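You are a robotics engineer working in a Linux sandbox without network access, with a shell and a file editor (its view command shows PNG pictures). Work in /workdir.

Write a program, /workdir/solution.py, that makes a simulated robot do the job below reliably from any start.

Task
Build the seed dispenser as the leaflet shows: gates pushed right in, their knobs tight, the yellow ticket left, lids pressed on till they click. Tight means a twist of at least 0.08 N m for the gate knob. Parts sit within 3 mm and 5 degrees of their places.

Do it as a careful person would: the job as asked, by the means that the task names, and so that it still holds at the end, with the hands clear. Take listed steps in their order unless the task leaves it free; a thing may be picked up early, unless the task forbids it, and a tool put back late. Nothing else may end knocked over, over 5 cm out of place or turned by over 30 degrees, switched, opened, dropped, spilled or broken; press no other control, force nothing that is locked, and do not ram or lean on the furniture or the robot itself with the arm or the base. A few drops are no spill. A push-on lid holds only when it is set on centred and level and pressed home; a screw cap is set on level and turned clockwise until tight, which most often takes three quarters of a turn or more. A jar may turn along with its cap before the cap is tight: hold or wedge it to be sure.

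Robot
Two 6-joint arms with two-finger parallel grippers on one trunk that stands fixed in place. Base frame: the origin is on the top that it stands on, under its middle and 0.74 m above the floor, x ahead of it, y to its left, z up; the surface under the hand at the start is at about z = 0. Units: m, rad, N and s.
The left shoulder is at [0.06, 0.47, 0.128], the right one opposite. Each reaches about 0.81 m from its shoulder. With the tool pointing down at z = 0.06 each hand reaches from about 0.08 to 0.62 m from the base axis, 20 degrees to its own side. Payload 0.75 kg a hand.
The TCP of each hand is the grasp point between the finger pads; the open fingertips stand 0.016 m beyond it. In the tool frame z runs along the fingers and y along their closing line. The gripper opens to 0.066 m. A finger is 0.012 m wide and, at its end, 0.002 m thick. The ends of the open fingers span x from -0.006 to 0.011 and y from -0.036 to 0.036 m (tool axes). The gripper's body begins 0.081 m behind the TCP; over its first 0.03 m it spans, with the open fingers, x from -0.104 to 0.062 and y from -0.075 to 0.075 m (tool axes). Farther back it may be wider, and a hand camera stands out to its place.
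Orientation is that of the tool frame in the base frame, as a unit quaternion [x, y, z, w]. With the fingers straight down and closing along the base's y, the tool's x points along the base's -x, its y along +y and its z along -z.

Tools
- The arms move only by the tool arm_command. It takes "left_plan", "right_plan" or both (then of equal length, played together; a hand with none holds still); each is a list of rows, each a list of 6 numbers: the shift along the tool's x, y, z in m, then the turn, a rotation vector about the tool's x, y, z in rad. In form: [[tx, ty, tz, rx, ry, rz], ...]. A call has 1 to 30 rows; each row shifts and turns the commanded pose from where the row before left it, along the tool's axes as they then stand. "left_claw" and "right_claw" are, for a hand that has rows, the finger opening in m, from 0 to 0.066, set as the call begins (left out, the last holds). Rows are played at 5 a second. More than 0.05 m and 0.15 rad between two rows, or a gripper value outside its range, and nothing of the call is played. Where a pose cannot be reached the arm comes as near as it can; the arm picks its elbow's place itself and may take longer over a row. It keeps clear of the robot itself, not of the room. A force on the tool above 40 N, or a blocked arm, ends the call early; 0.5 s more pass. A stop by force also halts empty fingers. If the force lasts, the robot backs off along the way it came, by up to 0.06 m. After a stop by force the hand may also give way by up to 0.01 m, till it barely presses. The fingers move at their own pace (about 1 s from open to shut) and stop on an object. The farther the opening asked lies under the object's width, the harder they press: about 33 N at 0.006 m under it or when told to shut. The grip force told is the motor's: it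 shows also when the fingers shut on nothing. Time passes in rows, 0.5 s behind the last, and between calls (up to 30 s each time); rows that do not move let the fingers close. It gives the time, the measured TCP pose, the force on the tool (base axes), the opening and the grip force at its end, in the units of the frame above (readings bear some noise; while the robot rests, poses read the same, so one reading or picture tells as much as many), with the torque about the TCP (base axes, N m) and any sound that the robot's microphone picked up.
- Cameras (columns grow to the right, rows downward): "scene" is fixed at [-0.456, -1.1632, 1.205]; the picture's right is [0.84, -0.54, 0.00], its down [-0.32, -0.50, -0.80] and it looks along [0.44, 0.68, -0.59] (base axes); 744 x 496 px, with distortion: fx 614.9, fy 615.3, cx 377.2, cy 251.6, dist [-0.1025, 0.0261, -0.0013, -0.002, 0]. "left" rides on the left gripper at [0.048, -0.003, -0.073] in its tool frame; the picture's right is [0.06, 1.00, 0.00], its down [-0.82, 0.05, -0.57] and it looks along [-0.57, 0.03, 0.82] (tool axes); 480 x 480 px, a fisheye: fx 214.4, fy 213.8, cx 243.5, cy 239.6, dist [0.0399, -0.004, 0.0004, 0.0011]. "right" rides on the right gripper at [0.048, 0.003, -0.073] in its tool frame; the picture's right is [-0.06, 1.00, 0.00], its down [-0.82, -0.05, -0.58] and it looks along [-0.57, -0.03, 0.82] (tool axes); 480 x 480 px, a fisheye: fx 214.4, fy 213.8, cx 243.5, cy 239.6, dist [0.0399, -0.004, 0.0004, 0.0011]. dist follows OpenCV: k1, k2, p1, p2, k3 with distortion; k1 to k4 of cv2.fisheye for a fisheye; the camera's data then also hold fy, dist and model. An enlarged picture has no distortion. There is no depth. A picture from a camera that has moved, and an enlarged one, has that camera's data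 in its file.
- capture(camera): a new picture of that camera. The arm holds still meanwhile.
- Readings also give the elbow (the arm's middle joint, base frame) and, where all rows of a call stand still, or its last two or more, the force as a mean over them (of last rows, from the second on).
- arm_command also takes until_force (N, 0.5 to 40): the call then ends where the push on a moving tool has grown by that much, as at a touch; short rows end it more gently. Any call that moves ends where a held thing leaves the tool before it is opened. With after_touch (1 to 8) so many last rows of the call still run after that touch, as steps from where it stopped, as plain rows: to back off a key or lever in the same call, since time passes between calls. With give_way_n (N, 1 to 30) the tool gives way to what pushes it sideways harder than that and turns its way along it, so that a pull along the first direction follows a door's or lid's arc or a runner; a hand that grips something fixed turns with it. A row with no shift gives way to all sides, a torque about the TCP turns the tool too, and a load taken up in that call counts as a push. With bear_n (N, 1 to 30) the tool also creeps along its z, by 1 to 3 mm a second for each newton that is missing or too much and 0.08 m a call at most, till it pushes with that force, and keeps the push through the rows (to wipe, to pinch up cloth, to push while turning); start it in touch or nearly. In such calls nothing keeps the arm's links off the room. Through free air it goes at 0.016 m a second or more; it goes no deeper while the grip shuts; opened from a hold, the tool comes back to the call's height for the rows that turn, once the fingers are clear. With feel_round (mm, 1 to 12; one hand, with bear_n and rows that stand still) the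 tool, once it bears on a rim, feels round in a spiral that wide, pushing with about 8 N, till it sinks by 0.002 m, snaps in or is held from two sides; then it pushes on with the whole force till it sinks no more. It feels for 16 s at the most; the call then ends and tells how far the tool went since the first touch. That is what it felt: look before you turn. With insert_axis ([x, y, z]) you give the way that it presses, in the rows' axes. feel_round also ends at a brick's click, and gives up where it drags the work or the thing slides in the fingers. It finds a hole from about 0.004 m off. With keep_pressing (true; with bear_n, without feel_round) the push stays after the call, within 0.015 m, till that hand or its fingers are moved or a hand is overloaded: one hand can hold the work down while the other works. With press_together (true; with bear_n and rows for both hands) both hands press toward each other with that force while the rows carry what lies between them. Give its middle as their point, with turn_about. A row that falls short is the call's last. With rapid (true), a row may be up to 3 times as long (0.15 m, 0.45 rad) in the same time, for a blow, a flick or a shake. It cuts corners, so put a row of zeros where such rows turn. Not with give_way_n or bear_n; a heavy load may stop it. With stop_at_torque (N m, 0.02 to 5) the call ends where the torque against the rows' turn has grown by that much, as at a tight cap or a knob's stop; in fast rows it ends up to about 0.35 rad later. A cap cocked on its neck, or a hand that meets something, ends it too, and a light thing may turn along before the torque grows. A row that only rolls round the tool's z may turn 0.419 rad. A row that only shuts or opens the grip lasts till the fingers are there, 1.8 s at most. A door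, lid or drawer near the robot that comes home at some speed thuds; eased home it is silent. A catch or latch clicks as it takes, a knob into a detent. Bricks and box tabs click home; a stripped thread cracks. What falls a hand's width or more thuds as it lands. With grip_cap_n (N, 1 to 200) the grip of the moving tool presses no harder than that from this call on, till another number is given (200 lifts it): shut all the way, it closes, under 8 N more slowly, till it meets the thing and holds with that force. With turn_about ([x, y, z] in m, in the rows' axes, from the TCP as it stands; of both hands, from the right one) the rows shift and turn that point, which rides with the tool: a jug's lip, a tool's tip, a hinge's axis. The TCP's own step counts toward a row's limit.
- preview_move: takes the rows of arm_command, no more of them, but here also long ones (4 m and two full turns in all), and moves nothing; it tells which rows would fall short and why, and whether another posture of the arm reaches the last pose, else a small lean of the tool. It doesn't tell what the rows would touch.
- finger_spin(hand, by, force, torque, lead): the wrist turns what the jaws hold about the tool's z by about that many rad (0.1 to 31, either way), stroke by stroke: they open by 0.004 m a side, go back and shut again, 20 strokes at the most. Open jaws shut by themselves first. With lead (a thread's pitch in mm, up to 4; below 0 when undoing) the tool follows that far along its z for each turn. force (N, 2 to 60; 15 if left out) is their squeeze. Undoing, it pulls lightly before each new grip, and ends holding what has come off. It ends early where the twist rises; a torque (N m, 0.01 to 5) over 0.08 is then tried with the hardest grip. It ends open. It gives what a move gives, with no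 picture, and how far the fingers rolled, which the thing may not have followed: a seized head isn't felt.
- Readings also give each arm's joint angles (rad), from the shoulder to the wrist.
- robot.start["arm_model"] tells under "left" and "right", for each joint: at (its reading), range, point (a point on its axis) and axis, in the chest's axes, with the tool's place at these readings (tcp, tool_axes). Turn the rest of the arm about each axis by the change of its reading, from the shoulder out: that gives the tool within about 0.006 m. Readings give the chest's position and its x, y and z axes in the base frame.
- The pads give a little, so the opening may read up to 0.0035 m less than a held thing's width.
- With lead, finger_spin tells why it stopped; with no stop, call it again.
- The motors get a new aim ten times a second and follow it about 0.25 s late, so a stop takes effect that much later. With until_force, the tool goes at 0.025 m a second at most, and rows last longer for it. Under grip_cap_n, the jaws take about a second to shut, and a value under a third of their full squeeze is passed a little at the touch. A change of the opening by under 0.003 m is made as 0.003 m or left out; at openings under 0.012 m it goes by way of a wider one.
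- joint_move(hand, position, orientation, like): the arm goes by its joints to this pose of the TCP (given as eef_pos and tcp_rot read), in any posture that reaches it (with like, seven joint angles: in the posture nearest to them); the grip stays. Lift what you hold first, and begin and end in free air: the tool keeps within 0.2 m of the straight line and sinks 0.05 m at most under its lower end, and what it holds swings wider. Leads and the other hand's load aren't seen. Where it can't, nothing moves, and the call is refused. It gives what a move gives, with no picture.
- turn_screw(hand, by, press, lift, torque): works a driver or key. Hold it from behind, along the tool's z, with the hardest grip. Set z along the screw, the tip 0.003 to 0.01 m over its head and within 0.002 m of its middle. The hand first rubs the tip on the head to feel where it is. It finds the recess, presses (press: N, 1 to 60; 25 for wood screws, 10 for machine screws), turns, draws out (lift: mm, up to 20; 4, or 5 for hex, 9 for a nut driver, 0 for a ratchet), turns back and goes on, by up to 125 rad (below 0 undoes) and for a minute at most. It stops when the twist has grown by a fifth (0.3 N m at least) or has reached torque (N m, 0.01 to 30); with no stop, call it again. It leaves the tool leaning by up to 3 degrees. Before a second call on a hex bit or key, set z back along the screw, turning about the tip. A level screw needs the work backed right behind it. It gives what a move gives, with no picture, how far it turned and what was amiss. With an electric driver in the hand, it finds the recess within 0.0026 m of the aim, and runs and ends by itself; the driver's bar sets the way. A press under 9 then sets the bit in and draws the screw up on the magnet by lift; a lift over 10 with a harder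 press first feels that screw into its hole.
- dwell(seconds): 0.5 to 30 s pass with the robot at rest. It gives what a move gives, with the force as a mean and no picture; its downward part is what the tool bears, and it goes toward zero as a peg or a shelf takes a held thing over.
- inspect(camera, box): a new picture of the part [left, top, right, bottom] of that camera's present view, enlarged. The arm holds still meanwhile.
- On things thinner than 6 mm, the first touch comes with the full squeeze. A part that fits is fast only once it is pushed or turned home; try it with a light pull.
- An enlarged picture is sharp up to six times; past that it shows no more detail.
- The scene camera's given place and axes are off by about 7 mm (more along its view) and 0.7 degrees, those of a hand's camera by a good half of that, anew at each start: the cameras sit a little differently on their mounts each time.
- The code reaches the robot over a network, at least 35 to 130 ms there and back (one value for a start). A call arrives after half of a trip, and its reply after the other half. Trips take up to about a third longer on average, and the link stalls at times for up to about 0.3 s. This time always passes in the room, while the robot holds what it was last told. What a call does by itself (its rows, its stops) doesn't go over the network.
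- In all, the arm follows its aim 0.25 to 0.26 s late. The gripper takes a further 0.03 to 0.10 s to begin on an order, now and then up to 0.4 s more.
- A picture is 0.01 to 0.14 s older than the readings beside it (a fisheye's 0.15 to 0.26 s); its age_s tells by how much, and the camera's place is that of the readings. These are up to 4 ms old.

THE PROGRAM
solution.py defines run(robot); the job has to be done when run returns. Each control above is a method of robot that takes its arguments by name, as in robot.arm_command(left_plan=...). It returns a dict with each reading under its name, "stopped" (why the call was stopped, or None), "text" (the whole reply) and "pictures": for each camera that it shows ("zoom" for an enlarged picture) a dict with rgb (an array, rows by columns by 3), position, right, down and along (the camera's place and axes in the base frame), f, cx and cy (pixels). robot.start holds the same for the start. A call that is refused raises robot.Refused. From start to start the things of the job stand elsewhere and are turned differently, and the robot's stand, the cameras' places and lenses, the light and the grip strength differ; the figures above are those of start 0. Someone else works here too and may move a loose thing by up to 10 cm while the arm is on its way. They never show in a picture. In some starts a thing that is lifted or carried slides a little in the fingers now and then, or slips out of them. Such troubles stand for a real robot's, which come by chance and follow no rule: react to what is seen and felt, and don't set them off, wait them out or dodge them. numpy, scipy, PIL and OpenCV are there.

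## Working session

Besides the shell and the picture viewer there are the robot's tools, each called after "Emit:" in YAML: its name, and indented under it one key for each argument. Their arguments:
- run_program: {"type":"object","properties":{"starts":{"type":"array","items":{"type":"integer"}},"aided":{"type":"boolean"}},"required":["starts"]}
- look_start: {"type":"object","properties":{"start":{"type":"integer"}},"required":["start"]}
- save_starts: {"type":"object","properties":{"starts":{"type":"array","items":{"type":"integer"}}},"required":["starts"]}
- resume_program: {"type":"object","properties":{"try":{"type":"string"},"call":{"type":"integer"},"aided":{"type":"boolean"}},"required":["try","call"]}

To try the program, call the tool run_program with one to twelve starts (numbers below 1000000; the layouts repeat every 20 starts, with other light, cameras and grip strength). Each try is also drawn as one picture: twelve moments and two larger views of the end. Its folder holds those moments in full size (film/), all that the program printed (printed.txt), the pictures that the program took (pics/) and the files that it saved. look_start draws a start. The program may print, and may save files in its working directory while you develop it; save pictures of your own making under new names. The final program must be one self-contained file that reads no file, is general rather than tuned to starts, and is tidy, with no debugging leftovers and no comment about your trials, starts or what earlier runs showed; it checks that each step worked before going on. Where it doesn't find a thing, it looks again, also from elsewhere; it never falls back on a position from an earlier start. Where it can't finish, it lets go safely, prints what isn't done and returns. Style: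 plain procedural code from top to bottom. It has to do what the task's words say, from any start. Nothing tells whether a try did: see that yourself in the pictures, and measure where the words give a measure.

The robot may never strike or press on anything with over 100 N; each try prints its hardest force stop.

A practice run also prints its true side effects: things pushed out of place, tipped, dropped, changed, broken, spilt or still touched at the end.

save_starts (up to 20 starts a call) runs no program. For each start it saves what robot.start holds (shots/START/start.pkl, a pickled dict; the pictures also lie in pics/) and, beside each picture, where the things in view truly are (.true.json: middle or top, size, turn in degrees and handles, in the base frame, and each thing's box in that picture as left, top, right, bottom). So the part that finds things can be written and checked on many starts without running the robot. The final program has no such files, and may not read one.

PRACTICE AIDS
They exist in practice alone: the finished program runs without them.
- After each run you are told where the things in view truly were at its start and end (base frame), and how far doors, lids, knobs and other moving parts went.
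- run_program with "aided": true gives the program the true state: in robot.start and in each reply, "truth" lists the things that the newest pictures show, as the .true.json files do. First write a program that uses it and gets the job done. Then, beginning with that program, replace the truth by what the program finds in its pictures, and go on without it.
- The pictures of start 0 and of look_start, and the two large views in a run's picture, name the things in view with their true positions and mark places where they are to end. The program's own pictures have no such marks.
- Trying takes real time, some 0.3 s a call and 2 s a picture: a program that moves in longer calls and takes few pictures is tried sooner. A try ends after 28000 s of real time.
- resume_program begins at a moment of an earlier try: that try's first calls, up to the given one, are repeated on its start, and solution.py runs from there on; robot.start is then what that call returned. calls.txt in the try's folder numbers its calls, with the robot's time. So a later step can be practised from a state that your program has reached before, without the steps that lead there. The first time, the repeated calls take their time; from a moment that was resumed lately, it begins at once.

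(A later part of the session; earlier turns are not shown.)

```bash
cd /workdir && cat src/i_plan.py
```

```text
# ---------------------------------------------------------------- the leaflet, and how to hold each part

# The steps in their order: the kind of part and its side (1 left, -1 right, 0 middle).
LEAFLET = [("panel", -1), ("panel", 1), ("pan", 0), ("grid", 0), ("bracket", 0)] + \
          [(kind, side) for kind in ("spout", "gate", "knob", "hopper", "pane", "ticket", "lid") for side in (-1, 1)]

# For each kind: what takes it, its place in that (mm), how deep it goes in (mm) and how hard it is pressed home (N).
SEATS = {"panel": ("foot", (0, 84, 12), 24, 9), "pan": ("foot", (0, 0, 12), 5, 2), "grid": ("pan", (0, 0, 4), 14, 2),
         "bracket": ("foot", (0, 0, 99), 25, 10), "spout": ("bracket", (0, 45, -6), 36, 7),
         "gate": ("spout", (-27, 0, 39.8), 60, 0), "knob": ("gate", (-36, 0, 17.8), 9.2, 0),
         "hopper": ("spout", (0, 0, 49), 15, 8), "pane": ("hopper", (-22, 0, 43.5), 71.5, 0),
         "ticket": ("hopper", (-42.6, 0, 92), 12, 2), "lid": ("hopper", (0, 0, 108.5), 6.5, 0)}

APPROACHES = {"pan": 135, "grid": 135, "lid": 35}

# The steps by which a tip enters a mouth: how far before it, and how much too high (mm).
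# The gate comes in high and is then laid on the shelf in front of its slot.
STRAIGHT_IN = [(6, 0), (4, 0), (2, 0), (0, 0), (-2, 0), (-4, 0)]
ENTRIES = {"gate": [(5, 3), (1, 3), (-3, 3), (-5, 1.5), (-6, 0), (-7, -0.7), (-10, -0.5), (-13, -0.3), (-16, 0)],
           "knob": [(6, 0), (4, 0), (2, 0), (0, 0), (-1.2, 0), (-3.5, 0)]}

# Where the pads may pinch each kind (x, y, z in mm), the hand's yaw there, the width held and the opening before.
GRIPS = {"panel": [(0, 0, 98, 0, 12, 30)],
         "pan": [(-48.9, 0, 12.5, -90, 2.2, 18), (48.9, 0, 12.5, -90, 2.2, 18)],
         "grid": [(0, 0, 8, 0, 46.4, 58), (-18, 0, 8, 0, 46.4, 58)],
         "bracket": [(0, 0, 23, 0, 52.6, 66)],
         "spout": [(0, 0, 59, 0, 49, 66), (0, 0, 59, -90, 49, 66)],
         "gate": [(-36, 0, 11, 0, 15.7, 30)],
         "knob": [(-4, 0, 11, 0, 25, 42)],
         "hopper": [(0, 0, 103, 0, 58, 66), (36.5, 0, 105, -90, 3, 20), (8, -27.5, 105, 0, 3, 20), (8, 27.5, 105, 0, 3, 20)],
         "pane": [(0, 2, 57, -90, 3, 13)],
         "ticket": [(0, 4, 38, -90, 3, 16)],
         "lid": [(0, 0, 17, 0, 6.9, 24)]}
# More places for the pads, on parts that have toppled: with the fingers closing across the part, and along its height.
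SPARE_GRIPS = {"spout": [(0, 0, 42.5, 0, 56, 66), (0, 0, 18, 0, 36, 54), (0, 0, 18, -90, 36, 54)]
               + [(s * x, s * y, 57, yaw, 4, 20) for s in SIDES for x, y, yaw in ((0, 22.5, 0), (22.5, 0, -90))],
               "hopper": [(12, 0, 75, 0, 58, 66), (0, 0, 8, 0, 40, 58), (0, 0, 8, -90, 40, 58), (-42.6, 0, 96, 0, 50, 64)]
               + [(s * x, s * y, 7, yaw, 3, 18) for s in SIDES for x, y, yaw in ((0, 18.5, 0), (18.5, 0, -90))],
               "panel": [(x, 0, z, 0, 12, 25) for x, z in ((0, 104), (18, 104), (38, 56), (38, 80), (36, 103))],
               "knob": [(0, 0, 9.5, 0, 25, 42)]}
LENGTHWISE_GRIPS = {"spout": [(s * x, s * y, 50, 0, 28, 44) for s in SIDES for x, y in ((0, 24.5), (24.5, 0))],
                    "hopper": [(-44.5, 0, 96.2, 0, 15.5, 30)], "knob": [(0, 0, 9.5, 0, 19, 36)]}
# The flat parts are passed from hand to hand, and the giver holds them low on one side.
GIVING_GRIPS = {"pane": [(0, -19, 38, 90, 3, 16)], "ticket": [(0, -16, 22, 90, 3, 16)]}
SAME_WHEN_TURNED = {"panel": 180, "pan": 180, "grid": 180, "pane": 180, "lid": 180, "knob": 30}


def seat_for(kind, side):
    holder, (x, y, z), depth, force = SEATS[kind]
    return SimpleNamespace(kind=kind, side=side, holder=state.mounted.get((holder, side)) or state.mounted[holder, 0],
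                           pose=pose(x * MM, side * y * MM, z * MM), depth=depth * MM, force=force,
                           drop=0.0175 if kind == "pane" else 0.0, approach=APPROACHES.get(kind, depth + 20) * MM,
                           steps=np.array(ENTRIES.get(kind, STRAIGHT_IN)) * MM, out=np.array([-1, 0, 0] if kind == "gate" else [0, 0, 1]))


def short_of(seat, distance):
    """A part's pose when it still has that far to go into its seat."""
    return where(seat.holder) @ pose(*seat.out * distance) @ seat.pose


def tool_for(name, seat, distance):
    return short_of(seat, distance) @ inv(state.value[name])


def offset_from(name, seat):
    """How far a part is from its seat: the distance still to go, the shift aside, and the turn."""
    d = untwist(inv(short_of(seat, 0)) @ where(name))
    return d[:3] @ seat.out, d[:3] - (d[:3] @ seat.out) * seat.out, d[3:]


def has_entered(name, seat, spare=0.0):
    to_go, aside, tilt = offset_from(name, seat)
    return -0.01 < to_go < seat.depth + seat.steps[-2, 0] - 0.0002 + spare \
        and np.linalg.norm(aside) < 0.006 and np.linalg.norm(tilt[:2]) < 5.5 * DEG


def is_fast(name, seat):
    """Whether a part may have caught in its seat, so that it mustn't be pulled at."""
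    return has_entered(name, seat) and (seat.kind == "knob" or state.clicked)


def is_near(name, seat):
    to_go, aside, _ = offset_from(name, seat)
    return -0.01 < to_go < seat.approach - 0.005 and np.linalg.norm(aside) < 0.02


def grips_at(places, tilts, flips=(0, 180), roll=0):
    """Ways to hold a part, each with the tool's pose in the part's frame."""
    return [SimpleNamespace(tool=pose(x * MM, y * MM, (z + (0 if roll else 2.2 * np.sin(2 * abs(tilt) * DEG))) * MM, roll=roll)
                            @ pointing(0, 0, 0, yaw + flip, tilt) @ PINCH,
                            width=width * MM, opening=opening * MM, tilt=tilt, cost=rank / 4 + roll / 60)
            for rank, (x, y, z, yaw, width, opening) in enumerate(places) for flip in flips for tilt in tilts]


@cache
def all_grips(kind):
    """The ways to hold a kind of part from any side, in which only the pads touch it."""
    part, tilts = as_obstacles([(MODELS[kind], np.eye(4))]), range(-180, 180, 10)
    grips = grips_at(GRIPS[kind] + SPARE_GRIPS.get(kind, []), tilts) + grips_at(LENGTHWISE_GRIPS.get(kind, []), tilts, roll=90)
    return [grip for grip in grips
            if all(clearance(hand_bodies(grip.tool, opening), part, 0.002, False) > 0 for opening in (grip.opening, grip.width + 0.002))]


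def hold_on(name):
    """The grip in which a part now truly lies."""
    return SimpleNamespace(tool=inv(state.value[name]), opening=state.grip[state.parent[name]].opening, cost=0)


def turns_of(kind):
    """The turns that leave a kind of part just as it was."""
    flips = [np.eye(4)] + [pose(0, 0, 0.112, roll=180)] * (kind == "panel")
    return [flip @ pose(yaw=yaw) for flip in flips for yaw in range(0, 360, SAME_WHEN_TURNED.get(kind, 360))]


def awkward(q):
    """How near postures come to a stretched arm, a straight wrist or a joint's end."""
    return 12 * (1.0 - q[..., 2]).clip(0) ** 2 + 6 * (0.7 - q[..., 4]).clip(0) ** 2 + 20 * (q[..., 4] - 1.9).clip(0) ** 2 \
        + 0.1 * q[..., 5] ** 2 + 6 * (np.abs(q[..., 5]) - 2.4).clip(0) ** 2


def strain(hand, poses, opening, obstacles, margin=0.007):
    """How hard it is for the empty hand to work at some tool poses; infinite where it can't."""
    worst = 0.0
    for T in poses:
        q = joints_to(hand, T)
        if q is None or is_folded(hand, q):
            return np.inf
        bodies = hand_bodies(T, opening)
        fingers, rest = clearance(bodies[:2], obstacles), clearance(bodies[2:] + link_bodies(hand, q), obstacles)
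        if fingers < min(0.001, margin) or rest < margin:
            return np.inf
        worst = max(worst, awkward(q) + 100 * (0.02 - rest) + 300 * max(0, 0.004 - fingers))
    return worst


def strain_at(hand, T, grip, obstacles, margin=0.007):
    """The strain of taking or leaving a part that lies at T."""
    tool = T @ grip.tool
    poses = [tool, backed(tool, 0.06), raised(tool, 0.04), backed(tool, 0.025)]
    return leaning(tool) + (strain(hand, poses, grip.opening, obstacles, margin) if leaning(tool) < np.inf else 0)


def strain_in(seat, tool, opening, obstacles, margin):
    """The strain of putting a part into its seat with the tool at this pose in the part's frame."""
    poses = [short_of(seat, distance) @ tool for distance in (seat.drop, seat.depth, seat.approach)]
    return strain("left", poses + [backed(poses[0], 0.04)], opening, obstacles, margin)


def mounting_grips(kind, seat, but):
    """The grips with which the left hand can put a part into its seat, each with its cost."""
    obstacles = obstacles_for("left", but, other_arm=False)
    grips = grips_at(GRIPS[kind], (0,), (0,)) if kind == "knob" else grips_at(GRIPS[kind], range(0, 51, 10))
    costs = [(grip.cost + (grip.tilt / 32) ** 2 + strain_in(seat, grip.tool, grip.opening, obstacles, 0.002), grip) for grip in grips]
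    return [(cost, grip) for cost, grip in costs if cost < np.inf]


def can_mount(name, seat):
    """Whether a part can still go into its seat as it now lies in the left hand."""
    hold = hold_on(name)
    return strain_in(seat, hold.tool, hold.opening, obstacles_for("left", other_arm=False), -0.002) < np.inf


def grip_in_seat(name, seat):
    """The grip with which the left hand can take hold again of a part that it has left at its seat, or None."""
    obstacles = obstacles_for("left", [name], other_arm=False)
    costs = [(cost + strain("left", [backed(where(name) @ grip.tool, d) for d in (0, 0.06)], grip.opening, obstacles, -0.001), grip)
             for cost, grip in mounting_grips(kind_of(name), seat, [name])]
    return min([(np.inf, None)] + costs, key=lambda c: c[0])[1]


def staging_places(name, obstacles):
    """Poses on the table, between the arms, in which a part might be set down, each with its cost."""
    rests, spots = resting_poses(kind_of(name)), []
    middle = np.array([0.27, 0.03]) if where(name)[1, 3] < 0.2 else np.array([0.3, 0.3])
    for spot in sorted(product(np.arange(0.12, 0.52, 0.02), np.arange(-0.2, 0.5, 0.02)), key=lambda s: np.linalg.norm(s - middle)):
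        if len(spots) < 18 and all(np.hypot(*np.subtract(spot, other)) > 0.05 for other in spots):
            if clearance([(MODELS[kind_of(name)], pose(*spot) @ rests[0])], obstacles, floor=False) > 0.015:
                spots.append(spot)
    return [(3 * np.linalg.norm(spot - middle) + (0 if stands(rest) else 3), pose(*spot, 0, yaw) @ rest)
            for spot in spots for rest in rests for yaw in range(0, 360, 30)
            if not (stands(rest) and kind_of(name) in GIVING_GRIPS)]


def leaning(tools):
    """The cost of working with the tool off the vertical, the more so with its motor underneath."""
    lean = np.degrees(np.arccos(-tools[..., 2, 2].clip(-1, 1)))
    return np.where(lean < 72, (lean / 40) ** 2 + tools[..., 2, 0].clip(0), np.inf)


def shortest_way(cost, finish, stay):
    """The cheapest chain of holds and places, where cost[hold, place] is that of taking or leaving the part there,
    finish that of ending in a hold and stay that of using a place. It starts at place 0, or else in hold 0."""
    onward = finish
    for moves in range(3):
        from_place = (cost + onward[:, None]).min(0)
        onward = np.minimum(finish, (cost + (from_place + stay)).min(1))
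    from_place = (cost + onward[:, None]).min(0)
    chain = [((cost[:, 0] + onward).argmin(), 0)] if from_place[0] < np.inf else []
    hold = chain[0][0] if chain else 0
    while onward[hold] < finish[hold]:
        place = (cost[hold] + from_place + stay).argmin()
        chain.append((hold, place))
        hold = (cost[:, place] + onward).argmin()
        chain.append((hold, place))
    return chain, sum(cost[link] for link in chain) + sum(stay[place] for _, place in chain if place) / 2 + finish[hold]


def plan_moves(name, goals, per_move, ignoring=()):
    """Plans how to get a part into one of the holds that will do (cost, hand, grip), setting it down and taking it
    anew where needed. Tells the first step. Steps are judged by reach alone until they turn up in the best plan."""
    kind, carrier = kind_of(name), state.parent[name]
    obstacles = obstacles_for("left", [name, *ignoring], other_arm=False)
    present = hold_on(name) if carrier in HANDS else None
    holds = [(np.inf, carrier, present)] + goals + [(np.inf, hand, grip) for hand in HANDS for grip in all_grips(kind)]
    stay, places = map(np.array, zip((np.inf, where(name)), *staging_places(name, obstacles)))
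    cost = np.full((len(holds), len(places)), np.inf, np.float32)
    for row, (_, hand, grip) in zip(cost, holds):
        for turned in turns_of(kind) if grip else ():
            tools = places @ (turned @ grip.tool)
            row[:] = np.fmin(row, awkward(postures(hand, tools)) + leaning(tools) + grip.cost + 0.8)
    cost[:, 0] = np.inf if present else cost[:, 0]
    finish, chosen = np.array([final for final, _, _ in holds], np.float32), {}
    for attempt in range(2500):
        chain, total = shortest_way(cost, finish, (stay + per_move).astype(np.float32))
        if total == np.inf:
            break
        if all(link in chosen for link in chain):
            return SimpleNamespace(cost=total, name=name, hand=holds[chain[0][0]][1], grip=holds[chain[0][0]][2],
                                   pose=chosen[chain[0]], last=len(chain) == 1)
        for hold, place in set(chain) - set(chosen):
            _, hand, grip = holds[hold]
            cost[hold, place], chosen[hold, place] = min(
                ((strain_at(hand, places[place] @ turned, grip, obstacles) + grip.cost, places[place] @ turned)
                 for turned in turns_of(kind)), key=lambda option: option[0])
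            if place and clearance([(MODELS[kind], places[place])], obstacles, floor=False) < 0.012:
                stay[place] = np.inf
    return SimpleNamespace(cost=np.inf)


@cache
def meeting_places():
    """Poses between the arms in which a part may be held out, and their costs. It is best held upright."""
    turns = np.array(list(product(range(-180, 180, 30), range(-90, 91, 30), range(-90, 91, 15))))
    spots = np.array([pose(*spot) for spot in product((0.27, 0.22), (0.06, 0.0, -0.06), (0.18, 0.24))])
    places = spots[:, None] @ np.array([pose(0, 0, 0, *angles) for angles in turns])
    return places.reshape(-1, 4, 4), np.tile((np.abs(turns) - 15).clip(0).sum(1) / 25, len(spots))


def best_meeting(name, giver, hold, offers):
    """Where a hand that holds a part should hold it out, and by which of some grips (each with a cost) the other takes it."""
    taker, (places, extra), choices = other_hand(giver), meeting_places(), []
    giving = extra + awkward(postures(giver, places @ hold.tool))
    in_place = as_obstacles(hand_bodies(hold.tool, hold.opening))
    for (cost, grip), turned in product(offers, turns_of(kind_of(name))):
        if clearance(hand_bodies(turned @ grip.tool, grip.opening), in_place, floor=False) > 0.001:
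            least = giving + cost + awkward(postures(taker, places @ turned @ grip.tool))
            choices += [(least[k], cost + extra[k], places[k], grip, turned) for k in np.argsort(least)[:20] if least[k] < np.inf]
    best, room = SimpleNamespace(cost=np.inf), thing_bodies([name]) + state.furniture
    for least, cost, T, grip, turned in sorted(choices, key=lambda choice: choice[0]):
        tool = T @ hold.tool
        cost += strain(giver, [tool, backed(tool, 0.05)], hold.opening, as_obstacles(room)) if least < best.cost else np.inf
        if cost < best.cost:
            obstacles = as_obstacles(room + hand_bodies(tool, hold.opening) + link_bodies(giver, joints_to(giver, tool)))
            cost += strain(taker, [backed(T @ turned @ grip.tool, d) for d in (0, 0.06)], grip.opening, obstacles)
            best = SimpleNamespace(cost=cost, tool=tool, grip=grip, turned=turned) if cost < best.cost else best
    return best


def giving_grips(name, mounting):
    """The grips with which the right hand can pass a flat part on to be mounted, each with its cost."""
    grips = grips_at(GIVING_GRIPS[kind_of(name)], range(30, 101, 10), (0,))
    costs = [(abs(60 - grip.tilt) / 10 + best_meeting(name, "right", grip, mounting).cost, grip) for grip in grips]
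    return [(cost, grip) for cost, grip in costs if cost < np.inf]
```

```bash
cd /workdir && cat src/j_take.py src/m_main.py
```

```text
# ---------------------------------------------------------------- taking and leaving parts

JUST_TAKEN = spread((1.5, 0.3, 1.5), (1, 2, 1))
SLIDING = spread((1, 0.1, 1), (0.3, 1.2, 0.3))
NUDGED = spread((0.7, 0.7, 0.01), (0.01, 0.01, 0.4))


def standing_on(name):
    """The thing on the table that carries a part, or the part itself."""
    return name if state.parent[name] in (None,) + HANDS else standing_on(state.parent[name])


def check_facing(view, name):
    """Makes sure which way a part faces that looks much the same from several sides."""
    turns = [np.eye(4)] + LOOKALIKES.get(kind_of(name), [])
    supports = [support_for(view, name, where(name) @ turned) for turned in turns]
    if max(supports) > supports[0] + 10:
        believe(name, state.parent[name], state.value[name] @ turns[np.argmax(supports)], spread(1.5, 1.5))
        raise Trouble("the %s faces another way" % kind_of(name))


def look_at_loose(hand, name):
    """Learns the exact place of a part that is to be taken."""
    base = standing_on(name)
    if state.parent[base] is None:
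        loosen(base, in_own_axes(where(base), NUDGED, (0, 0, 0)))
    view = photograph(hand, outline_of(with_contents(base)), 0.1)
    for thing in dict.fromkeys([base, name]):
        if not sense(view, with_contents(thing)) and state.parent[base] is None:
            raise Trouble("the %s is not where it was" % kind_of(thing), thing)
    check_facing(view, name)


def fills_grip(hand, grip, spare=0.0):
    return max(0.001, grip.width - 0.004) < opening_of(hand) < grip.width + 0.003 + spare


def check_held(hand, name):
    """Makes sure that a part is still in the fingers, and looks how it lies in them."""
    if not fills_grip(hand, state.grip[hand]):
        raise Trouble("the %s has left the fingers" % kind_of(name))
    sense_together([photograph(hand, outline_of([name]), 0.1)], name)


def close_on(hand, name, grip, turned):
    """Shuts the fingers on a part, which they draw to their middle and turn their way."""
    set_claw(hand, 0.0)
    if not fills_grip(hand, grip, 0.007 * (kind_of(name) == "panel")):
        grip.cost += 2
        raise Trouble("the fingers missed the " + kind_of(name), *([name] if state.parent[name] is None else []))
    off = untwist(PINCH @ inv(where(hand)) @ where(name) @ turned @ grip.tool @ inv(PINCH)) * [1, 0, 1, 0, 1, 0]
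    state.value[name] = inv(PINCH) @ twist(off) @ PINCH @ inv(grip.tool)
    believe(name, hand, state.value[name], about_pinch(name, JUST_TAKEN))
    state.grip[hand] = grip


def grasp(hand, name, grip, turned):
    """Goes to a part, looking again on the way, and shuts the fingers on it."""
    def goal(distance):
        return backed(where(name) @ turned @ grip.tool, distance)

    travel(hand, goal(0.06), claw=grip.opening)
    look_at_loose(hand, name)
    glide(hand, goal(0.03), rest=2)
    look_at_loose(hand, name)
    nudge(hand, goal(0.024))
    nudge(hand, goal(0.019))
    glide(hand, goal(0.003), 0.006)
    steer(hand, goal(0), within=1.2, tries=3)
    close_on(hand, name, grip, turned)


def take(hand, name, grip, turned, height=0.04):
    """Picks a loose part up and lifts it clear."""
    park(other_hand(hand))
    grasp(hand, name, grip, turned)
    glide(hand, raised(where(hand), height), 0.008, rest=2)
    check_held(hand, name)


def take_by_edge(name):
    """Picks up a panel that lies too flat for the fingers to go along its faces. They pinch a raised edge
    at a slant, and it turns up between them as they lift it. Tells whether there was such an edge."""
    obstacles, options = obstacles_for("left", other_arm=False), []
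    for hand, grip, turned, slant in product(HANDS, all_grips("panel"), turns_of("panel"), (-32, -24, -12, 12, 24, 32)):
        turned = turned @ grip.tool @ inv(PINCH) @ pose(roll=slant) @ PINCH @ inv(grip.tool)
        cost = strain_at(hand, where(name) @ turned, grip, obstacles, 0.002) + grip.cost + abs(slant) / 12
        options.append((cost, hand, grip, turned))
    cost, hand, grip, turned = min(options, key=lambda option: option[0])
    if cost < np.inf:
        take(hand, name, grip, turned, 0.08)
    return cost < np.inf


def withdraw(hand):
    set_claw(hand, state.grip[hand].opening)
    clear = backed(where(hand), 0.045)
    glide(hand, raised(where(hand), 0.045) if joints_to(hand, clear) is None else clear, 0.009, rest=2)


def put_down(hand, name, T):
    """Sets a held part down on the table."""
    park(other_hand(hand))
    travel(hand, raised(T, 0.03) @ inv(state.value[name]))
    loosen(name, about_pinch(name, SLIDING))
    check_held(hand, name)
    glide(hand, raised(T, 0.004) @ inv(state.value[name]), 0.006)
    for height in (0.001, -0.0015):
        nudge(hand, raised(T, height) @ inv(state.value[name]))
    relax(hand)
    if stands(T):
        believe(name, None, level(where(name)), spread((2, 2, 0.2), (0.1, 0.1, 2)))
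    else:
        believe(name, None, where(name), in_own_axes(T, FALLEN, middle_of(MODELS[kind_of(name)])))
    withdraw(hand)
    look_at_loose(hand, name)


def any_hold(name):
    return [(0, hand, grip) for hand in HANDS for grip in all_grips(kind_of(name))]


def set_aside(name):
    step = plan_moves(name, any_hold(name), 0)
    if step.cost == np.inf:
        raise Trouble("there is no room to set the %s down" % kind_of(name))
    put_down(step.hand, name, step.pose)


def make_room(name, goals):
    """Moves a loose part away that keeps the hands from another. Tells whether there was one to move."""
    loose = [other for other in state.things if state.parent[other] is None and other != name and kind_of(other) in GRIPS]
    loose.sort(key=lambda other: np.linalg.norm((where(other) - where(name))[:2, 3]))
    for count in range(1, 5):
        wanted = plan_moves(name, goals, 1.5, loose[:count])
        if wanted.cost < np.inf:
            step = plan_moves(loose[count - 1], any_hold(loose[count - 1]), 9)
            if step.cost < np.inf:
                take(step.hand, step.name, step.grip, inv(where(step.name)) @ step.pose)
                state.keep_out = [(PATCH, pose(*where(name)[:2, 3]))]
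                set_aside(step.name)
                state.keep_out = []
                return True
    return False


def bring(names, goals):
    """Gets one of some like parts into one of the holds that will do, rather one that is near the foot. Tells which it is."""
    for moves in range(12):
        held = [name for name in names if state.parent[name] in HANDS]
        steps = {name: plan_moves(name, goals, 1.5 + moves / 2) for name in held or names}
        step = steps[min(steps, key=lambda name: steps[name].cost + 10 * np.linalg.norm((where(name) - where("foot"))[:2, 3]))]
        if step.cost == np.inf:
            if held or not (kind_of(names[0]) == "panel" and take_by_edge(names[0]) or make_room(names[0], goals)):
                break
        elif held:
            put_down(step.hand, step.name, step.pose)
        else:
            take(step.hand, step.name, step.grip, inv(where(step.name)) @ step.pose)
            if step.last:
                return step.name
    raise Trouble("no hand can take the " + kind_of(names[0]), *(name for name in names if state.parent[name] is None))


def hand_over(name, offers):
    """Passes a part to the other hand, which takes it by one of some grips."""
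    giver = state.parent[name]
    meeting = best_meeting(name, giver, hold_on(name), offers)
    if meeting.cost == np.inf:
        raise Trouble("the hands can't meet")
    travel(giver, meeting.tool)
    loosen(name, about_pinch(name, SLIDING))
    check_held(giver, name)
    grasp(other_hand(giver), name, meeting.grip, meeting.turned)
    withdraw(giver)
    check_held(other_hand(giver), name)


def take_back(name, seat):
    """Takes hold again of a part that doesn't sit right in its seat."""
    grip = grip_in_seat(name, seat)
    if grip is None:
        state.mounted[seat.kind, seat.side] = name
        state.doubts.append(name)
        raise Trouble("the fingers can't get at the " + seat.kind)
    grasp("left", name, grip, np.eye(4))


def draw_out(name, seat):
    """Takes a held part that is at its seat straight back out."""
    if is_near(name, seat):
        way = where(seat.holder)[:3, :3] @ seat.out * (seat.approach - offset_from(name, seat)[0])
        glide("left", pose(*way) @ where("left"), 0.006, rest=2)


def fetch(names, seat):
    """Gets one of some like parts into the left hand, held so that it can be mounted. Tells which it is."""
    kind = kind_of(names[0])
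    mounting = mounting_grips(kind, seat, names)
    if not mounting:
        raise Trouble("the %s's seat is out of reach" % kind)
    for name in held_in("left") + held_in("right"):
        if name not in names:
            set_aside(name)
    for name in names:
        if state.parent[name] == seat.holder:
            take_back(name, seat)
    for name in held_in("left"):
        if is_fast(name, seat):
            return name
        draw_out(name, seat)
        if can_mount(name, seat):
            return name
    if kind not in GIVING_GRIPS:
        return bring(names, [(cost, "left", grip) for cost, grip in mounting])
    for name in held_in("left"):
        hand_over(name, giving_grips(name, mounting))
    if not held_in("right"):
        bring(names, [(cost, "right", grip) for cost, grip in giving_grips(names[0], mounting)])
    hand_over(held_in("right")[0], mounting)
    return held_in("left")[0]


# ---------------------------------------------------------------- the job

def back_off(hand):
    """Draws an empty hand back from whatever it was at, and up over whatever may have fallen."""
    if opening_of(hand) < 0.06:
        set_claw(hand, max(opening_of(hand) + 0.012, state.grip[hand].opening if hand in state.grip else 0))
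    for back, up in ((0.04, 0), (0, min(0.08, 0.16 - where(hand)[2, 3]))):
        T = raised(backed(where(hand), back), up)
        if back + up > 0 and joints_to(hand, T) is not None:
            glide(hand, T, 0.009)


def recover(seat=None):
    """Finds out what the hands still hold, and where the things are that have gone astray."""
    for hand in HANDS:
        regain_aim(hand)
        relax(hand)
        send(hand, [state.aim[hand]], rest=3)
        for name in held_in(hand):
            if fills_grip(hand, state.grip[hand]):
                loosen(name, about_pinch(name, SLIDING))
            elif seat and is_near(name, seat):
                believe(name, seat.holder, seat.pose, spread(2, 2))
            else:
                believe(name, None, level(where(name)), ANYHOW)
                state.astray.add(name)
        if not held_in(hand) and not state.parked[hand]:
            back_off(hand)
    for name in held_in("left") if seat and state.astray else ():
        if is_fast(name, seat):
            believe(name, seat.holder, seat.pose, spread(2, 2))
            back_off("left")
        else:
            draw_out(name, seat)
    for name in sorted(state.astray):
        find_again(name)
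        state.astray.remove(name)


def mount(seat):
    """One step of the leaflet."""
    if (seat.kind, seat.side) not in state.mounted:
        names = [name for name in state.things if kind_of(name) == seat.kind and name not in state.mounted.values()]
        if seat.kind == "ticket":
            names = [state.tickets[seat.side]]
        fallen = [name for name in names if state.parent[name] is None and not stands(where(name))]
        install("left", fetch(fallen or names, seat), seat)


def persist(step, *seat):
    """Does a step, and tries it again after each trouble. Tells whether it got done."""
    state.clicked = False
    for attempt in range(9):
        try:
            if attempt:
                recover(*seat)
            step(*seat)
            return True
        except (Trouble, state.robot.Refused, np.linalg.LinAlgError) as trouble:
            print("Trouble: %s." % trouble.args[0])
            state.astray.update(trouble.args[1:] if isinstance(trouble, Trouble) else ())
    return False


def empty_hands(seat):
    """Sets down what the hands still hold."""
    for name in held_in("left") + held_in("right"):
        if seat and is_fast(name, seat):
            believe(name, seat.holder, seat.pose, spread(2, 2))
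            withdraw("left")
        else:
            if seat:
                draw_out(name, seat)
            set_aside(name)


def leave():
    """Takes the hands clear. What they couldn't set down is lowered onto whatever lies below."""
    for hand in HANDS:
        for name in held_in(hand):
            lower = [joints_to(hand, raised(where(hand), -depth)) for depth in np.arange(0.003, 0.4, 0.003)]
            free = list(takewhile(lambda q: q is not None and arm_clearance(hand, q, obstacles_for(hand)) > 0, lower))
            if free:
                glide(hand, true_tool(hand, free[-1]), 0.006, rest=2)
            believe(name, None, where(name), ANYHOW)
            back_off(hand)
        park(hand)


def run(robot):
    start_beliefs(robot)
    seat = None
    if persist(survey):
        for kind, side in LEAFLET:
            seat = seat_for(kind, side)
            if not persist(mount, seat):
                break
            if kind == "knob":
                persist(push_gate, seat_for("gate", side))
    state.astray.clear()
    if persist(empty_hands, seat):
        for side in SIDES:
            if ("knob", side) in state.mounted and not persist(push_gate, seat_for("gate", side)):
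                state.doubts.append(state.mounted["gate", side])
    state.astray.clear()
    persist(leave)
    for kind, side in LEAFLET:
        part = {1: "left ", -1: "right ", 0: ""}[side] + kind
        if (kind, side) not in state.mounted:
            print("Not done: the %s." % part)
        elif state.mounted[kind, side] in state.doubts:
            print("The %s may not sit right." % part)
    print("%d of %d parts are mounted." % (len(state.mounted) - 1, len(LEAFLET)))
```

```bash
cd /workdir && cat src/k_fit.py
```

```text
# ---------------------------------------------------------------- fitting a held part into its seat

STIFFNESS, JOINT_STIFFNESS = 1000.0, np.array([150, 220, 320, 90, 110, 25])
THREAD, PITCH, TIGHT = 0.0068, 0.001, 0.2
# Where a gate is pushed (in its own frame), and with what (in the tool frame).
KNOB_FRONT, FINGERTIP = np.array([-48.6, 0, 26]) * MM, np.array([-1.5, 0, 16.3]) * MM


def play_of(name):
    """How far a mounted part may lie from the middle of its seat."""
    return spread((2.5, 0.4, 0.3), (0.3, 0.3, 0.8)) if kind_of(name) == "gate" else spread(0.4, 0.4)


def watch(hand, name, seat):
    """Takes the idle hand to where its camera shows a part go into its seat."""
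    worker, model = other_hand(hand), MODELS[kind_of(name)]
    working = [reach_for(worker, tool_for(name, seat, d)) for d in (seat.depth + 0.005, 0.02)]
    busy = [body for q in working for body in hand_bodies(true_tool(worker, q), 0.066) + link_bodies(worker, q)]
    obstacles = obstacles_for(hand, extra=busy)
    T = short_of(seat, seat.depth)
    target = carry(T, middle_of(model) * [1, 1, 0.5])
    choices = []
    for yaw in range(0, 121, 15):
        for tilt in (40, 55, 70, 85):
            for distance in (0.18, 0.24, 0.3):
                tool = pointing(*target, yaw_of(T) + (yaw if hand == "right" else -yaw), tilt) @ pose(-0.045, 0, 0.073 - distance)
                q = joints_to(hand, tool)
                if q is not None and q[2] > 0.6:
                    choices.append((abs(yaw - 50) / 150 + abs(tilt - 62) / 150 + distance, q, tool))
    usable = []
    for cost, q, tool in choices:
        if arm_clearance(hand, q, obstacles, 0.066) > 0.024:
            eye = carry(tool, state.value[hand + " camera"][:3, 3])
            cost -= shown_share(eye, model, T, thing_bodies([name]) + busy[:3])
            cost -= shown_share(eye, MODELS[kind_of(seat.holder)], where(seat.holder), thing_bodies([name, seat.holder]))
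            usable.append((cost, q, tool))
    for _, q, tool in sorted(usable, key=lambda c: c[0])[:6]:
        if find_path(hand, q) is not None:
            return travel(hand, tool, claw=0.066)


def look_at_joint(name, seat):
    """Looks at a part and its seat with both cameras. Tells whether the part was seen."""
    built, near = ([thing for thing in with_contents(base) if not carried_by(thing, name)] for base in ("foot", seat.holder))
    views = [photograph(hand, outline_of([name] + near)) for hand in HANDS if not state.parked[hand]]
    if not any([sense(view, body) for view in views for body in ([built] if seat.holder == "foot" else [built, near])]):
        raise Trouble("the dispenser is not where it was", "foot")
    return sense_together(views, name)


def look_at_held(name, seat):
    """The same, for a part that may have slid in the fingers."""
    loosen(name, about_pinch(name, SLIDING))
    return look_at_joint(name, seat)


def tip_of(name, seat):
    """The middle of the end of a held part that goes in first, in the tool frame."""
    return carry(state.value[name], np.where(seat.out < 0, MODELS[kind_of(name)]["high"], 0))


def line_up(hand, name, seat):
    """Brings a held part's tip to just before the mouth of its seat, by the pictures."""
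    loosen("foot", NUDGED)
    if seat.holder != "foot":
        loosen(seat.holder, play_of(seat.holder))
    if not look_at_held(name, seat):
        raise Trouble("the %s doesn't show in the hand" % kind_of(name))
    if not can_mount(name, seat):
        raise Trouble("the %s has slid in the fingers" % kind_of(name))
    glide(hand, raised(tool_for(name, seat, seat.depth + 0.013), seat.steps[0, 1]), 0.006)
    nudge(hand, raised(tool_for(name, seat, seat.depth + 0.009), seat.steps[0, 1]), tip_of(name, seat))
    look_at_joint(name, seat)


def advance(hand, name, seat, distance, high=0.0):
    """A short move to that far from the seat, but never back. Tells how far the tip stays behind, and aside."""
    distance, tip = min(distance, offset_from(name, seat)[0]), tip_of(name, seat)
    goal = raised(tool_for(name, seat, distance), high)
    nudge(hand, goal, tip)
    miss = (carry(where(hand), tip) - carry(goal, tip)) @ where(seat.holder)[:3, :3]
    return miss @ seat.out, np.linalg.norm(np.cross(miss, seat.out))


def press(hand, force):
    """Pushes down till the hand has fallen as far behind its command as that force takes."""
    start, sent = where(hand)[2, 3], 0.0
    for step in range(6):
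        missing = force / STIFFNESS - sent + start - where(hand)[2, 3]
        if missing < 0.0008:
            break
        send(hand, [joints_for(hand, raised(tool_at(hand, state.aim[hand]), -missing))], 0.003, rest=1)
        sent += missing


def roll(hand, angle, step, **limit):
    """Turns the tool about its own axis, clockwise for a positive angle. Tells whether a limit stopped it."""
    for part in np.diff(np.linspace(0, angle, 1 + int(np.ceil(abs(angle) / step / 30)))):
        count = int(np.ceil(abs(part) / step))
        if play(hand, [[0, 0, 0, 0, 0, part / count]] * count, **limit):
            return True
        state.aim[hand] = state.aim[hand] + np.eye(6)[5] * MIRROR[hand] * part
    return False


def room_to_roll(hand, way):
    """How far the wrist can still turn clockwise (way 1) or back (way -1)."""
    return way * 2.7 - MIRROR[hand][5] * state.aim[hand][5]


def feels_tight(hand):
    """Twists a little further, step by step, till the knob resists with well over the torque that is asked."""
    for step in range(10):
        roll(hand, 0.025, 0.025)
        if -np.dot(state.reply[hand + "_moment"], where(hand)[:3, 2]) > TIGHT:
            return True
    return False


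def centre_on(hand, name):
    centred = where(hand).copy()
    centred[:3, 3] = (where(name) @ state.grip[hand].tool)[:3, 3]
    steer(hand, centred, within=1.2, tries=2)


def screw_on(hand, name, seat):
    """Turns a knob that sits on its stud, stroke by stroke, till it is tight. The gate slides freely, so the hand keeps its place."""
    park(other_hand(hand))
    slot, height = seat_for("gate", seat.side), min(THREAD, offset_from(name, seat)[0])
    advance(hand, name, seat, height - 0.003)
    believe(seat.holder, slot.holder, slot.pose, play_of(seat.holder))
    for stroke in range(12):
        angle = room_to_roll(hand, 1)
        tight = roll(hand, angle, 0.3 if height > 0.003 else 0.1, stop_at_torque=0.1) and feels_tight(hand)
        height = 0 if tight else max(0, height - PITCH * angle / (2 * np.pi))
        believe(name, seat.holder, raised(seat.pose, height), spread(0.7, 0.8))
        if tight or stroke == 0:
            relax(hand)
        if tight:
            return centre_on(hand, name)
        set_claw(hand, 0.048)
        centre_on(hand, name)
        roll(hand, room_to_roll(hand, -1), 0.4)
        centre_on(hand, name)
        set_claw(hand, 0.0)
        if not fills_grip(hand, state.grip[hand]):
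            raise Trouble("the knob has left the fingers")
    raise Trouble("the knob doesn't get tight")


def click_on(hand, name, seat):
    """Presses a lid harder and harder till it clicks."""
    glide(hand, tool_for(name, seat, 0), 0.003)
    brace = -2.5 * jacobian(hand, state.q[hand])[2] / JOINT_STIFFNESS
    for step in range(16):
        clicked = state.clicked
        send(hand, [state.aim[hand] + brace], 0.003, rest=1)
        if clicked or state.reply[hand + "_force"][2] > 35:
            break
    relax(hand)
    if not state.clicked:
        raise Trouble("the lid doesn't click")


def lead_tip(hand, name, seat):
    """Leads a tip through the mouth of its seat. It makes sure of its aim just before, and gives up if it is held back."""
    held_back = 0.0
    for before, high in list(seat.steps) + [seat.steps[-1]]:
        for attempt in range(3 if 0 < before < 0.003 else 1):
            behind, aside = advance(hand, name, seat, seat.depth + before, high)
            if aside < 0.0009:
                break
        held_back = held_back + behind if behind > 0.001 else 0.0
        if held_back > 0.01 or before == seat.steps[-1, 0] and has_entered(name, seat):
            return


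def lead_in(hand, name, seat):
    """Carries a held part to its seat and leads its tip in."""
    travel(hand, raised(tool_for(name, seat, seat.approach), seat.steps[0, 1]))
    if seat.approach > seat.depth + 0.03:
        look_at_joint(name, seat)
        steer(hand, tool_for(name, seat, seat.approach - 0.005), within=2)
        glide(hand, tool_for(name, seat, seat.depth + 0.027), 0.008)
    watch(other_hand(hand), name, seat)
    for attempt in range(4):
        line_up(hand, name, seat)
        lead_tip(hand, name, seat)
        felt = has_entered(name, seat)
        if seat.kind == "gate" or not felt:
            relax(hand)
        look_at_held(name, seat)
        if has_entered(name, seat, 0.0015 * felt):
            return
        glide(hand, tool_for(name, seat, seat.depth + 0.02), 0.006, rest=2)
    raise Trouble("the %s won't go in" % seat.kind)


def slide_in(hand, name, seat):
    """Pushes a part along its seat in short steps. Where it sticks it is steered on, and where it jams it is set straight anew."""
    def to_go():
        return offset_from(name, seat)[0] - seat.drop

    jammed = True
    for step in range(14):
        if to_go() < 0.004:
            return
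        if jammed:
            nudge(hand, tool_for(name, seat, seat.drop + to_go() + (0.002 if step else -0.001)))
        enough = max(0.004, to_go() - 0.003)
        glide(hand, pose(*-where(seat.holder)[:3, :3] @ seat.out * min(to_go(), 0.009)) @ where(hand), 0.004)
        for push in range(3):
            if to_go() > enough:
                nudge(hand, tool_for(name, seat, seat.drop + to_go() - 0.002))
        jammed = to_go() > enough
        if jammed:
            relax(hand)
            look_at_held(name, seat)
    raise Trouble("the %s jams" % seat.kind)


def sits_right(name, seat, spare=0.0):
    """Whether a part is in its seat, with none of its corners standing proud."""
    corners = corners_of(MODELS[kind_of(name)])
    proud = ((carry(inv(short_of(seat, 0)) @ where(name), corners) - corners) @ seat.out).max()
    limit = {"gate": 0.002, "pan": 0.0025, "grid": 0.004}.get(kind_of(name), 0.003)
    return proud < limit + spare and np.linalg.norm(offset_from(name, seat)[1]) < 0.003 + spare


def drive_home(hand, name, seat):
    """Takes a part that has entered its seat the rest of the way."""
    if seat.kind == "knob":
        return screw_on(hand, name, seat)
    if seat.kind == "lid":
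        return click_on(hand, name, seat)
    slide_in(hand, name, seat)
    if seat.kind == "gate":
        steer(hand, tool_for(name, seat, -0.001), tip_of(name, seat), tries=2)
    else:
        glide(hand, tool_for(name, seat, seat.drop), 0.004)
        press(hand, seat.force)
    relax(hand)
    look_at_joint(name, seat)
    if not sits_right(name, seat, 0.0015 + 1.3 * seat.drop):
        raise Trouble("the %s is stuck on its way in" % seat.kind)


def install(hand, name, seat):
    """Puts a held part into its seat, lets go of it, and looks whether it stays there."""
    if not has_entered(name, seat):
        lead_in(hand, name, seat)
    drive_home(hand, name, seat)
    believe(name, seat.holder, seat.pose, play_of(name))
    state.mounted[seat.kind, seat.side] = name
    withdraw(hand)
    if not (look_at_joint(name, seat) and sits_right(name, seat)) and seat.kind != "lid":
        del state.mounted[seat.kind, seat.side]
        raise Trouble("the %s is not in its place" % seat.kind)
    believe(name, seat.holder, seat.pose, play_of(name))


def push_gate(slot):
    """Looks whether a gate is still right in, and pushes at its knob with shut fingers until it is."""
    def tool(distance):
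        return short_of(slot, distance) @ pointing(*KNOB_FRONT, -25, 30) @ pose(*-FINGERTIP)

    gate = state.mounted["gate", slot.side]
    park("right")
    travel("left", tool(0.035), claw=0.066)
    for attempt in range(4):
        believe(gate, slot.holder, slot.pose, play_of(gate))
        seen = look_at_joint(gate, slot)
        out = offset_from(gate, slot)[0] if seen else 0.01
        if out < 0.001 + 0.0004 * attempt:
            return
        set_claw("left", 0.0)
        glide("left", tool(out + 0.007), 0.006)
        for distance in [*np.arange(out + 0.003, 0, -0.003), -0.001 - 0.0007 * attempt]:
            nudge("left", tool(distance), FINGERTIP)
        glide("left", tool(0.035), 0.004, rest=2)
        set_claw("left", 0.066)
    raise Trouble("the gate won't go right in")
```

```bash
cd /workdir && cat src/f_move.py
```

```text
# ---------------------------------------------------------------- moving

# How far a joint's command goes before the joint turns back.
FRICTION = np.array([0.08, 0, 0.15, 0.15, 0.15, 0.15]) * DEG
# How far a joint hangs below its command for each N m that it bears, by what it last did.
SAG_LIFTING, SAG_RESTING, SAG_LOWERING = 0.25 * DEG, 0.12 * DEG, 0.05 * DEG
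PARKED = {"left": pointing(0.27, 0.42, 0.26), "right": pointing(0.25, -0.36, 0.26)}


def note(reply):
    state.reply = reply
    state.clicked = state.clicked or any(sound in reply["text"] for sound in ("click", "snap"))
    for hand in HANDS:
        state.q[hand] = read_joints(reply, hand)
    refresh()
    return reply


def joints_to(hand, T):
    """The joint readings at which the tool is truly at T, or None if it is out of reach."""
    wanted = T
    for attempt in range(3):
        q = joints_for(hand, wanted)
        if q is None:
            return None
        wanted = wanted @ inv(true_tool(hand, q)) @ T
    return joints_for(hand, wanted)


def reach_for(hand, T):
    q = joints_to(hand, T)
    if q is None:
        raise Trouble("the %s arm can't reach where it has to" % hand)
    return q


def span(hand, a, b):
    """How far the tool's far ends move between two sets of joint angles."""
    d = untwist(inv(tool_at(hand, a)) @ tool_at(hand, b))
    return max(np.linalg.norm(d[:3]), 0.25 * np.linalg.norm(d[3:]), 0.25 * np.abs(b - a).max())


def subdivide(hand, path, step):
    points = [path[0]]
    for end in path[1:]:
        start = points[-1]
        middle = (start + end) / 2
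        count = int(np.ceil((span(hand, start, middle) + span(hand, middle, end)) / step - 1e-6))
        points += [start + (end - start) * (k + 1) / count for k in range(count)]
    return points


def lose_aim(hand):
    """After a stop, or a move that the robot made by itself, its command is known only roughly."""
    state.aim[hand] = state.q[hand]
    state.unsure.add(hand)


def regain_aim(hand):
    if hand in state.unsure:
        state.unsure.remove(hand)
        T, state.aim[hand] = tool_at(hand, state.q[hand]), state.q[hand]
        note(state.robot.joint_move(hand=hand, position=T[:3, 3].tolist(),
                                    orientation=Rotation.from_matrix(T[:3, :3]).as_quat().tolist()))


def play(hand, rows, **settings):
    """Plays some rows. Tells whether a limit on the torque ended them; any other stop is trouble."""
    reply = note(state.robot.arm_command(**{hand + "_plan": rows}, **settings))
    if reply["stopped"] or "out of reach" in reply["text"]:
        lose_aim(hand)
        if "stop_at_torque" not in settings or "torque" not in str(reply["stopped"]):
            raise Trouble("the %s arm was stopped: %s" % (hand, reply["stopped"] or "out of reach"))
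    return bool(reply["stopped"])


def send(hand, path, step=0.025, rest=0, claw=None):
    """Commands the arm along joint angles, at most step a row, and then rests for some rows."""
    poses = [tool_at(hand, q) for q in subdivide(hand, [state.aim[hand]] + list(path), step)]
    rows = [untwist(inv(a) @ b).tolist() for a, b in zip(poses, poses[1:])] + [[0.0] * 6] * max(rest, 2 - len(poses))
    for first in range(0, len(rows), 30):
        play(hand, rows[first:first + 30], **({} if claw is None else {hand + "_claw": float(np.clip(claw, 0, 0.066))}))
    state.aim[hand] = path[-1]


def set_claw(hand, opening):
    send(hand, [state.aim[hand]], rest=2, claw=opening)
    for attempt in range(4):
        before = opening_of(hand)
        send(hand, [state.aim[hand]])
        if abs(opening_of(hand) - before) < 0.0004:
            break


def shoulder_slack(hand, way):
    """How far the shoulder's command has to go before the joint follows it down (way 1) or up (way -1)."""
    sag, load = (state.q[hand] - state.aim[hand])[1], weight_on_joints(hand, state.q[hand])[1]
    return way * max(0, way * (sag - load * (SAG_LOWERING if way > 0 else 0.95 * SAG_LIFTING)))


def slack(hand, change):
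    """What a change of the joints needs on top to get over their friction."""
    way = np.sign(change) * (np.abs(change) > np.array([0.02, 0.1, 0.02, 0.02, 0.02, 0.02]) * DEG)
    extra = np.where(way != state.way[hand], way * FRICTION, 0)
    state.way[hand] = np.where(way != 0, way, state.way[hand])
    extra[1] = shoulder_slack(hand, way[1])
    return extra


def nudge(hand, T, point=(0, 0, 0)):
    """Moves the command by as much as a point of the tool is off its place at the true pose T.
    The shoulder turns back only with a jerk, so the other joints make small moves of that kind for it."""
    here = where(hand)
    skewed = untwist(inv(here) @ T)[3:]
    U = here @ twist(np.r_[0, 0, 0, 0.7 * skewed * max(0, 1 - 0.25 * DEG / (np.linalg.norm(skewed) + 1e-9))])
    U[:3, 3] += carry(T, point) - carry(U, point)
    change = reach_for(hand, U) - reach_for(hand, here)
    if abs(change[1]) < 0.4 * DEG and abs(shoulder_slack(hand, np.sign(change[1]))) > 0.7 * DEG:
        J = jacobian(hand, state.q[hand])
        J = np.vstack([J[:3] - skew(here[:3, :3] @ point) @ J[3:], 0.06 * J[3:]])
        change = np.linalg.lstsq(J * [1, 0, 1, 1, 1, 1], J @ change, rcond=None)[0]
    send(hand, [state.aim[hand] + change + slack(hand, change)], 0.01)


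def steer(hand, T, point=(0, 0, 0), within=1.0, tries=5):
    """Brings a point of the tool to within so many mm of its place at the pose T."""
    for attempt in range(tries):
        if np.abs(carry(T, point) - carry(where(hand), point)).max() < within * MM:
            break
        nudge(hand, T, point)


def glide(hand, T, step=0.012, rest=0):
    """A straight move to the true pose T."""
    start = where(hand)
    change = untwist(inv(start) @ T)
    count = max(1, int(np.ceil(max(np.linalg.norm(change[:3]), 0.25 * np.linalg.norm(change[3:])) / step)))
    path = [reach_for(hand, start @ twist(change * k / count)) for k in range(count + 1)]
    offset = state.aim[hand] - path[0] + slack(hand, path[-1] - path[0])
    send(hand, [q + offset for q in path[1:]], 0.03, rest)


def relax(hand):
    """Takes the push off the arm, so that it doesn't spring when the fingers open."""
    sag = SAG_RESTING * weight_on_joints(hand, state.q[hand]) * [0, 1, 1, 0, 0, 0]
    send(hand, [state.q[hand] + state.droop[hand] - sag], 0.006)


def raised(T, height):
    return pose(0, 0, height) @ T


def backed(T, distance):
    return T @ pose(0, 0, -distance)


# ---------------------------------------------------------------- keeping clear

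def as_obstacles(bodies):
    """Bodies with the bounds that make a quick first test."""
    return {"bodies": [(model, inv(T)) for model, T in bodies],
            "low": np.array([carry(T, corners_of(model)).min(0) for model, T in bodies]),
            "high": np.array([carry(T, corners_of(model)).max(0) for model, T in bodies])}


def obstacles_for(hand, but=(), other_arm=True, extra=()):
    """All that a hand must not meet."""
    bodies = thing_bodies(list(but) + held_in(hand)) + state.furniture + state.keep_out + list(extra)
    return as_obstacles(bodies + (arm_bodies(other_hand(hand)) if other_arm else []))


def some_points(model):
    return model["points"][::max(1, len(model["points"]) // 200)]


def gap_to(model, points, enough):
    points = points[((points > model["low"] - enough) & (points < model["high"] + enough)).all(1)]
    return (model["planes"][:, :, :3] @ points.T + model["planes"][:, :, 3:]).max(1).min() if len(points) else enough


def clearance(bodies, obstacles, enough=0.02, floor=True):
    """The least gap between some bodies and the obstacles or the table, told up to enough."""
    least = enough
    for model, T in bodies:
        points = carry(T, some_points(model))
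        least = min(least, points[:, 2].min() if floor else least)
        near = (obstacles["low"] < points.max(0) + enough).all(1) & (obstacles["high"] > points.min(0) - enough).all(1)
        for k in np.flatnonzero(near):
            other, back = obstacles["bodies"][k]
            least = min(least, gap_to(other, carry(back, points), enough),
                        gap_to(model, carry(inv(back @ T), some_points(other)), enough))
    return least


def arm_clearance(hand, q, obstacles, opening=None):
    T = true_tool(hand, q)
    bodies = hand_bodies(T, opening_of(hand) if opening is None else opening) + link_bodies(hand, q)
    return clearance(bodies + [(MODELS[kind_of(name)], T @ state.value[name]) for name in held_in(hand)], obstacles, 0.03)


def is_folded(hand, q):
    """Whether a posture has the hand at the arm's own upper link, or the wrist over the waist's axis, where the arm can't be steered."""
    T, places, _ = arm_frames(hand, q)
    outward = np.array([np.cos(q[0]), MIRROR[hand][0] * np.sin(q[0]), 0])
    return (places[3] - places[0]) @ outward < 0.06 \
        or q[2] > 2 and clearance(hand_bodies(T, 0.066), as_obstacles(link_bodies(hand, q)[:1]), 0.04, False) < 0.03


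def lifted(q, angle):
    """The same posture with the upper arm drawn back, which raises the hand and brings it in."""
    return (q + np.array([0, -1, 0.25, 0, 0.5, 0]) * angle).clip(LOWEST, HIGHEST)


def straightened(path, free):
    """A path without its needless corners, and without its start."""
    if len(path) < 2:
        return []
    farthest = next((k for k in range(len(path) - 1, 1, -1) if free(path[0], path[k])), 1)
    return [path[farthest]] + straightened(path[farthest:], free)


def wander(start, goal, free):
    """A way between two postures, found by growing a random tree from each, or None."""
    dice, trees = np.random.default_rng(0), ([[start]], [[goal]])
    for count in range(500):
        grown, other = trees[count % 2], trees[1 - count % 2]
        target = lifted(dice.normal((start + goal) / 2, 0.5), 0.3).clip(LOWEST + [0, 0, 0.2, 0, 2.2, 0], HIGHEST)
        way = min(grown, key=lambda w: np.linalg.norm(w[-1] - target))
        q = way[-1] + (target - way[-1]) * min(1, dice.uniform(0.1, 0.5) / np.linalg.norm(target - way[-1]))
        if free(way[-1], q):
            grown.append(way + [q])
            back = min(other, key=lambda w: np.linalg.norm(w[-1] - q))
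            if free(q, back[-1]):
                whole = (grown[-1] + back[::-1])[::-1 if count % 2 else 1]
                return straightened(whole, free)
    return None


def find_path(hand, goal):
    """Joint angles by which the arm gets to the goal in free air, or None."""
    start, obstacles = state.q[hand], obstacles_for(hand)
    ends = [(true_tool(hand, q)[:3, 3], arm_clearance(hand, q, obstacles)) for q in (start, goal)]

    def free(a, b):
        for q in subdivide(hand, [a, b], 0.015)[1:]:
            at = true_tool(hand, q)[:3, 3]
            needed = min([0.024] + [0.7 * gap + 0.12 * np.linalg.norm(at - end) - 0.001 for end, gap in ends])
            if arm_clearance(hand, q, obstacles) < needed or is_folded(hand, q) and not is_folded(hand, start):
                return False
        return True

    def ways_out(q):
        ways = []
        for back, up in ((0, 0), (0.06, 0), (0.13, 0), (0, 0.07), (0, 0.14)):
            first = joints_for(hand, raised(backed(tool_at(hand, q), back), up)) if back or up else q
            if first is not None and free(q, first):
                for angle in (0, 0.1, 0.2, 0.35, 0.5, 0.7, 0.9):
                    if not free(first, lifted(first, angle)):
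                        break
                    ways.append((3 * (back + up) + angle, [first, lifted(first, angle)]))
        return ways

    if free(start, goal):
        return [goal]
    pairs = [(a + b, out, home) for (a, out), (b, home) in product(ways_out(start), ways_out(goal))]
    for _, out, home in sorted(pairs, key=lambda pair: pair[0])[:150]:
        if free(out[-1], home[-1]):
            return out + home[::-1] + [goal]
    return wander(start, goal, free)


def make_way(hand, goal):
    """A path to the goal. Where there is none, the other arm gets out of the way and this one rises from between things."""
    for attempt in range(4):
        path = find_path(hand, goal)
        if path is not None:
            return path
        obstacles, higher = obstacles_for(hand), [joints_to(hand, raised(where(hand), 0.01 * k)) for k in range(1, 5)]
        needed = min(0.005, arm_clearance(hand, state.q[hand], obstacles) - 0.002)
        if not state.parked[other_hand(hand)]:
            park(other_hand(hand))
        elif all(q is not None and arm_clearance(hand, q, obstacles) > needed for q in higher):
            glide(hand, raised(where(hand), 0.04), 0.008, rest=2)
        else:
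            break
    raise Trouble("the %s arm has no free way" % hand)


def travel(hand, T, claw=None):
    """Takes the tool through free air to the true pose T."""
    regain_aim(hand)
    goal = reach_for(hand, T)
    path = make_way(hand, goal)
    state.parked[hand] = False
    path = subdivide(hand, [state.q[hand]] + path, 0.028)
    last = path[max(0, len(path) - 2)]
    path = path[:-1] + [last + (goal - last) * share for share in (0.6, 0.9, 1)]
    send(hand, [q - np.where(q < before, SAG_LIFTING, SAG_LOWERING) * weight_on_joints(hand, q) * [0, 1, 1, 0, 0, 0]
                for before, q in zip(path, path[1:])], 0.035, 2, claw)
    if span(hand, goal, state.q[hand]) > 0.03:
        lose_aim(hand)
        raise Trouble("the %s arm is held up" % hand)
    state.way[hand] = np.sign(goal - last)
    state.droop[hand] = (goal - state.q[hand]) * [0, 0, 0, 1, 1, 1]


def park(hand):
    if not state.parked[hand]:
        state.parked[hand] = True
        travel(hand, PARKED[hand])
        state.parked[hand] = True
```

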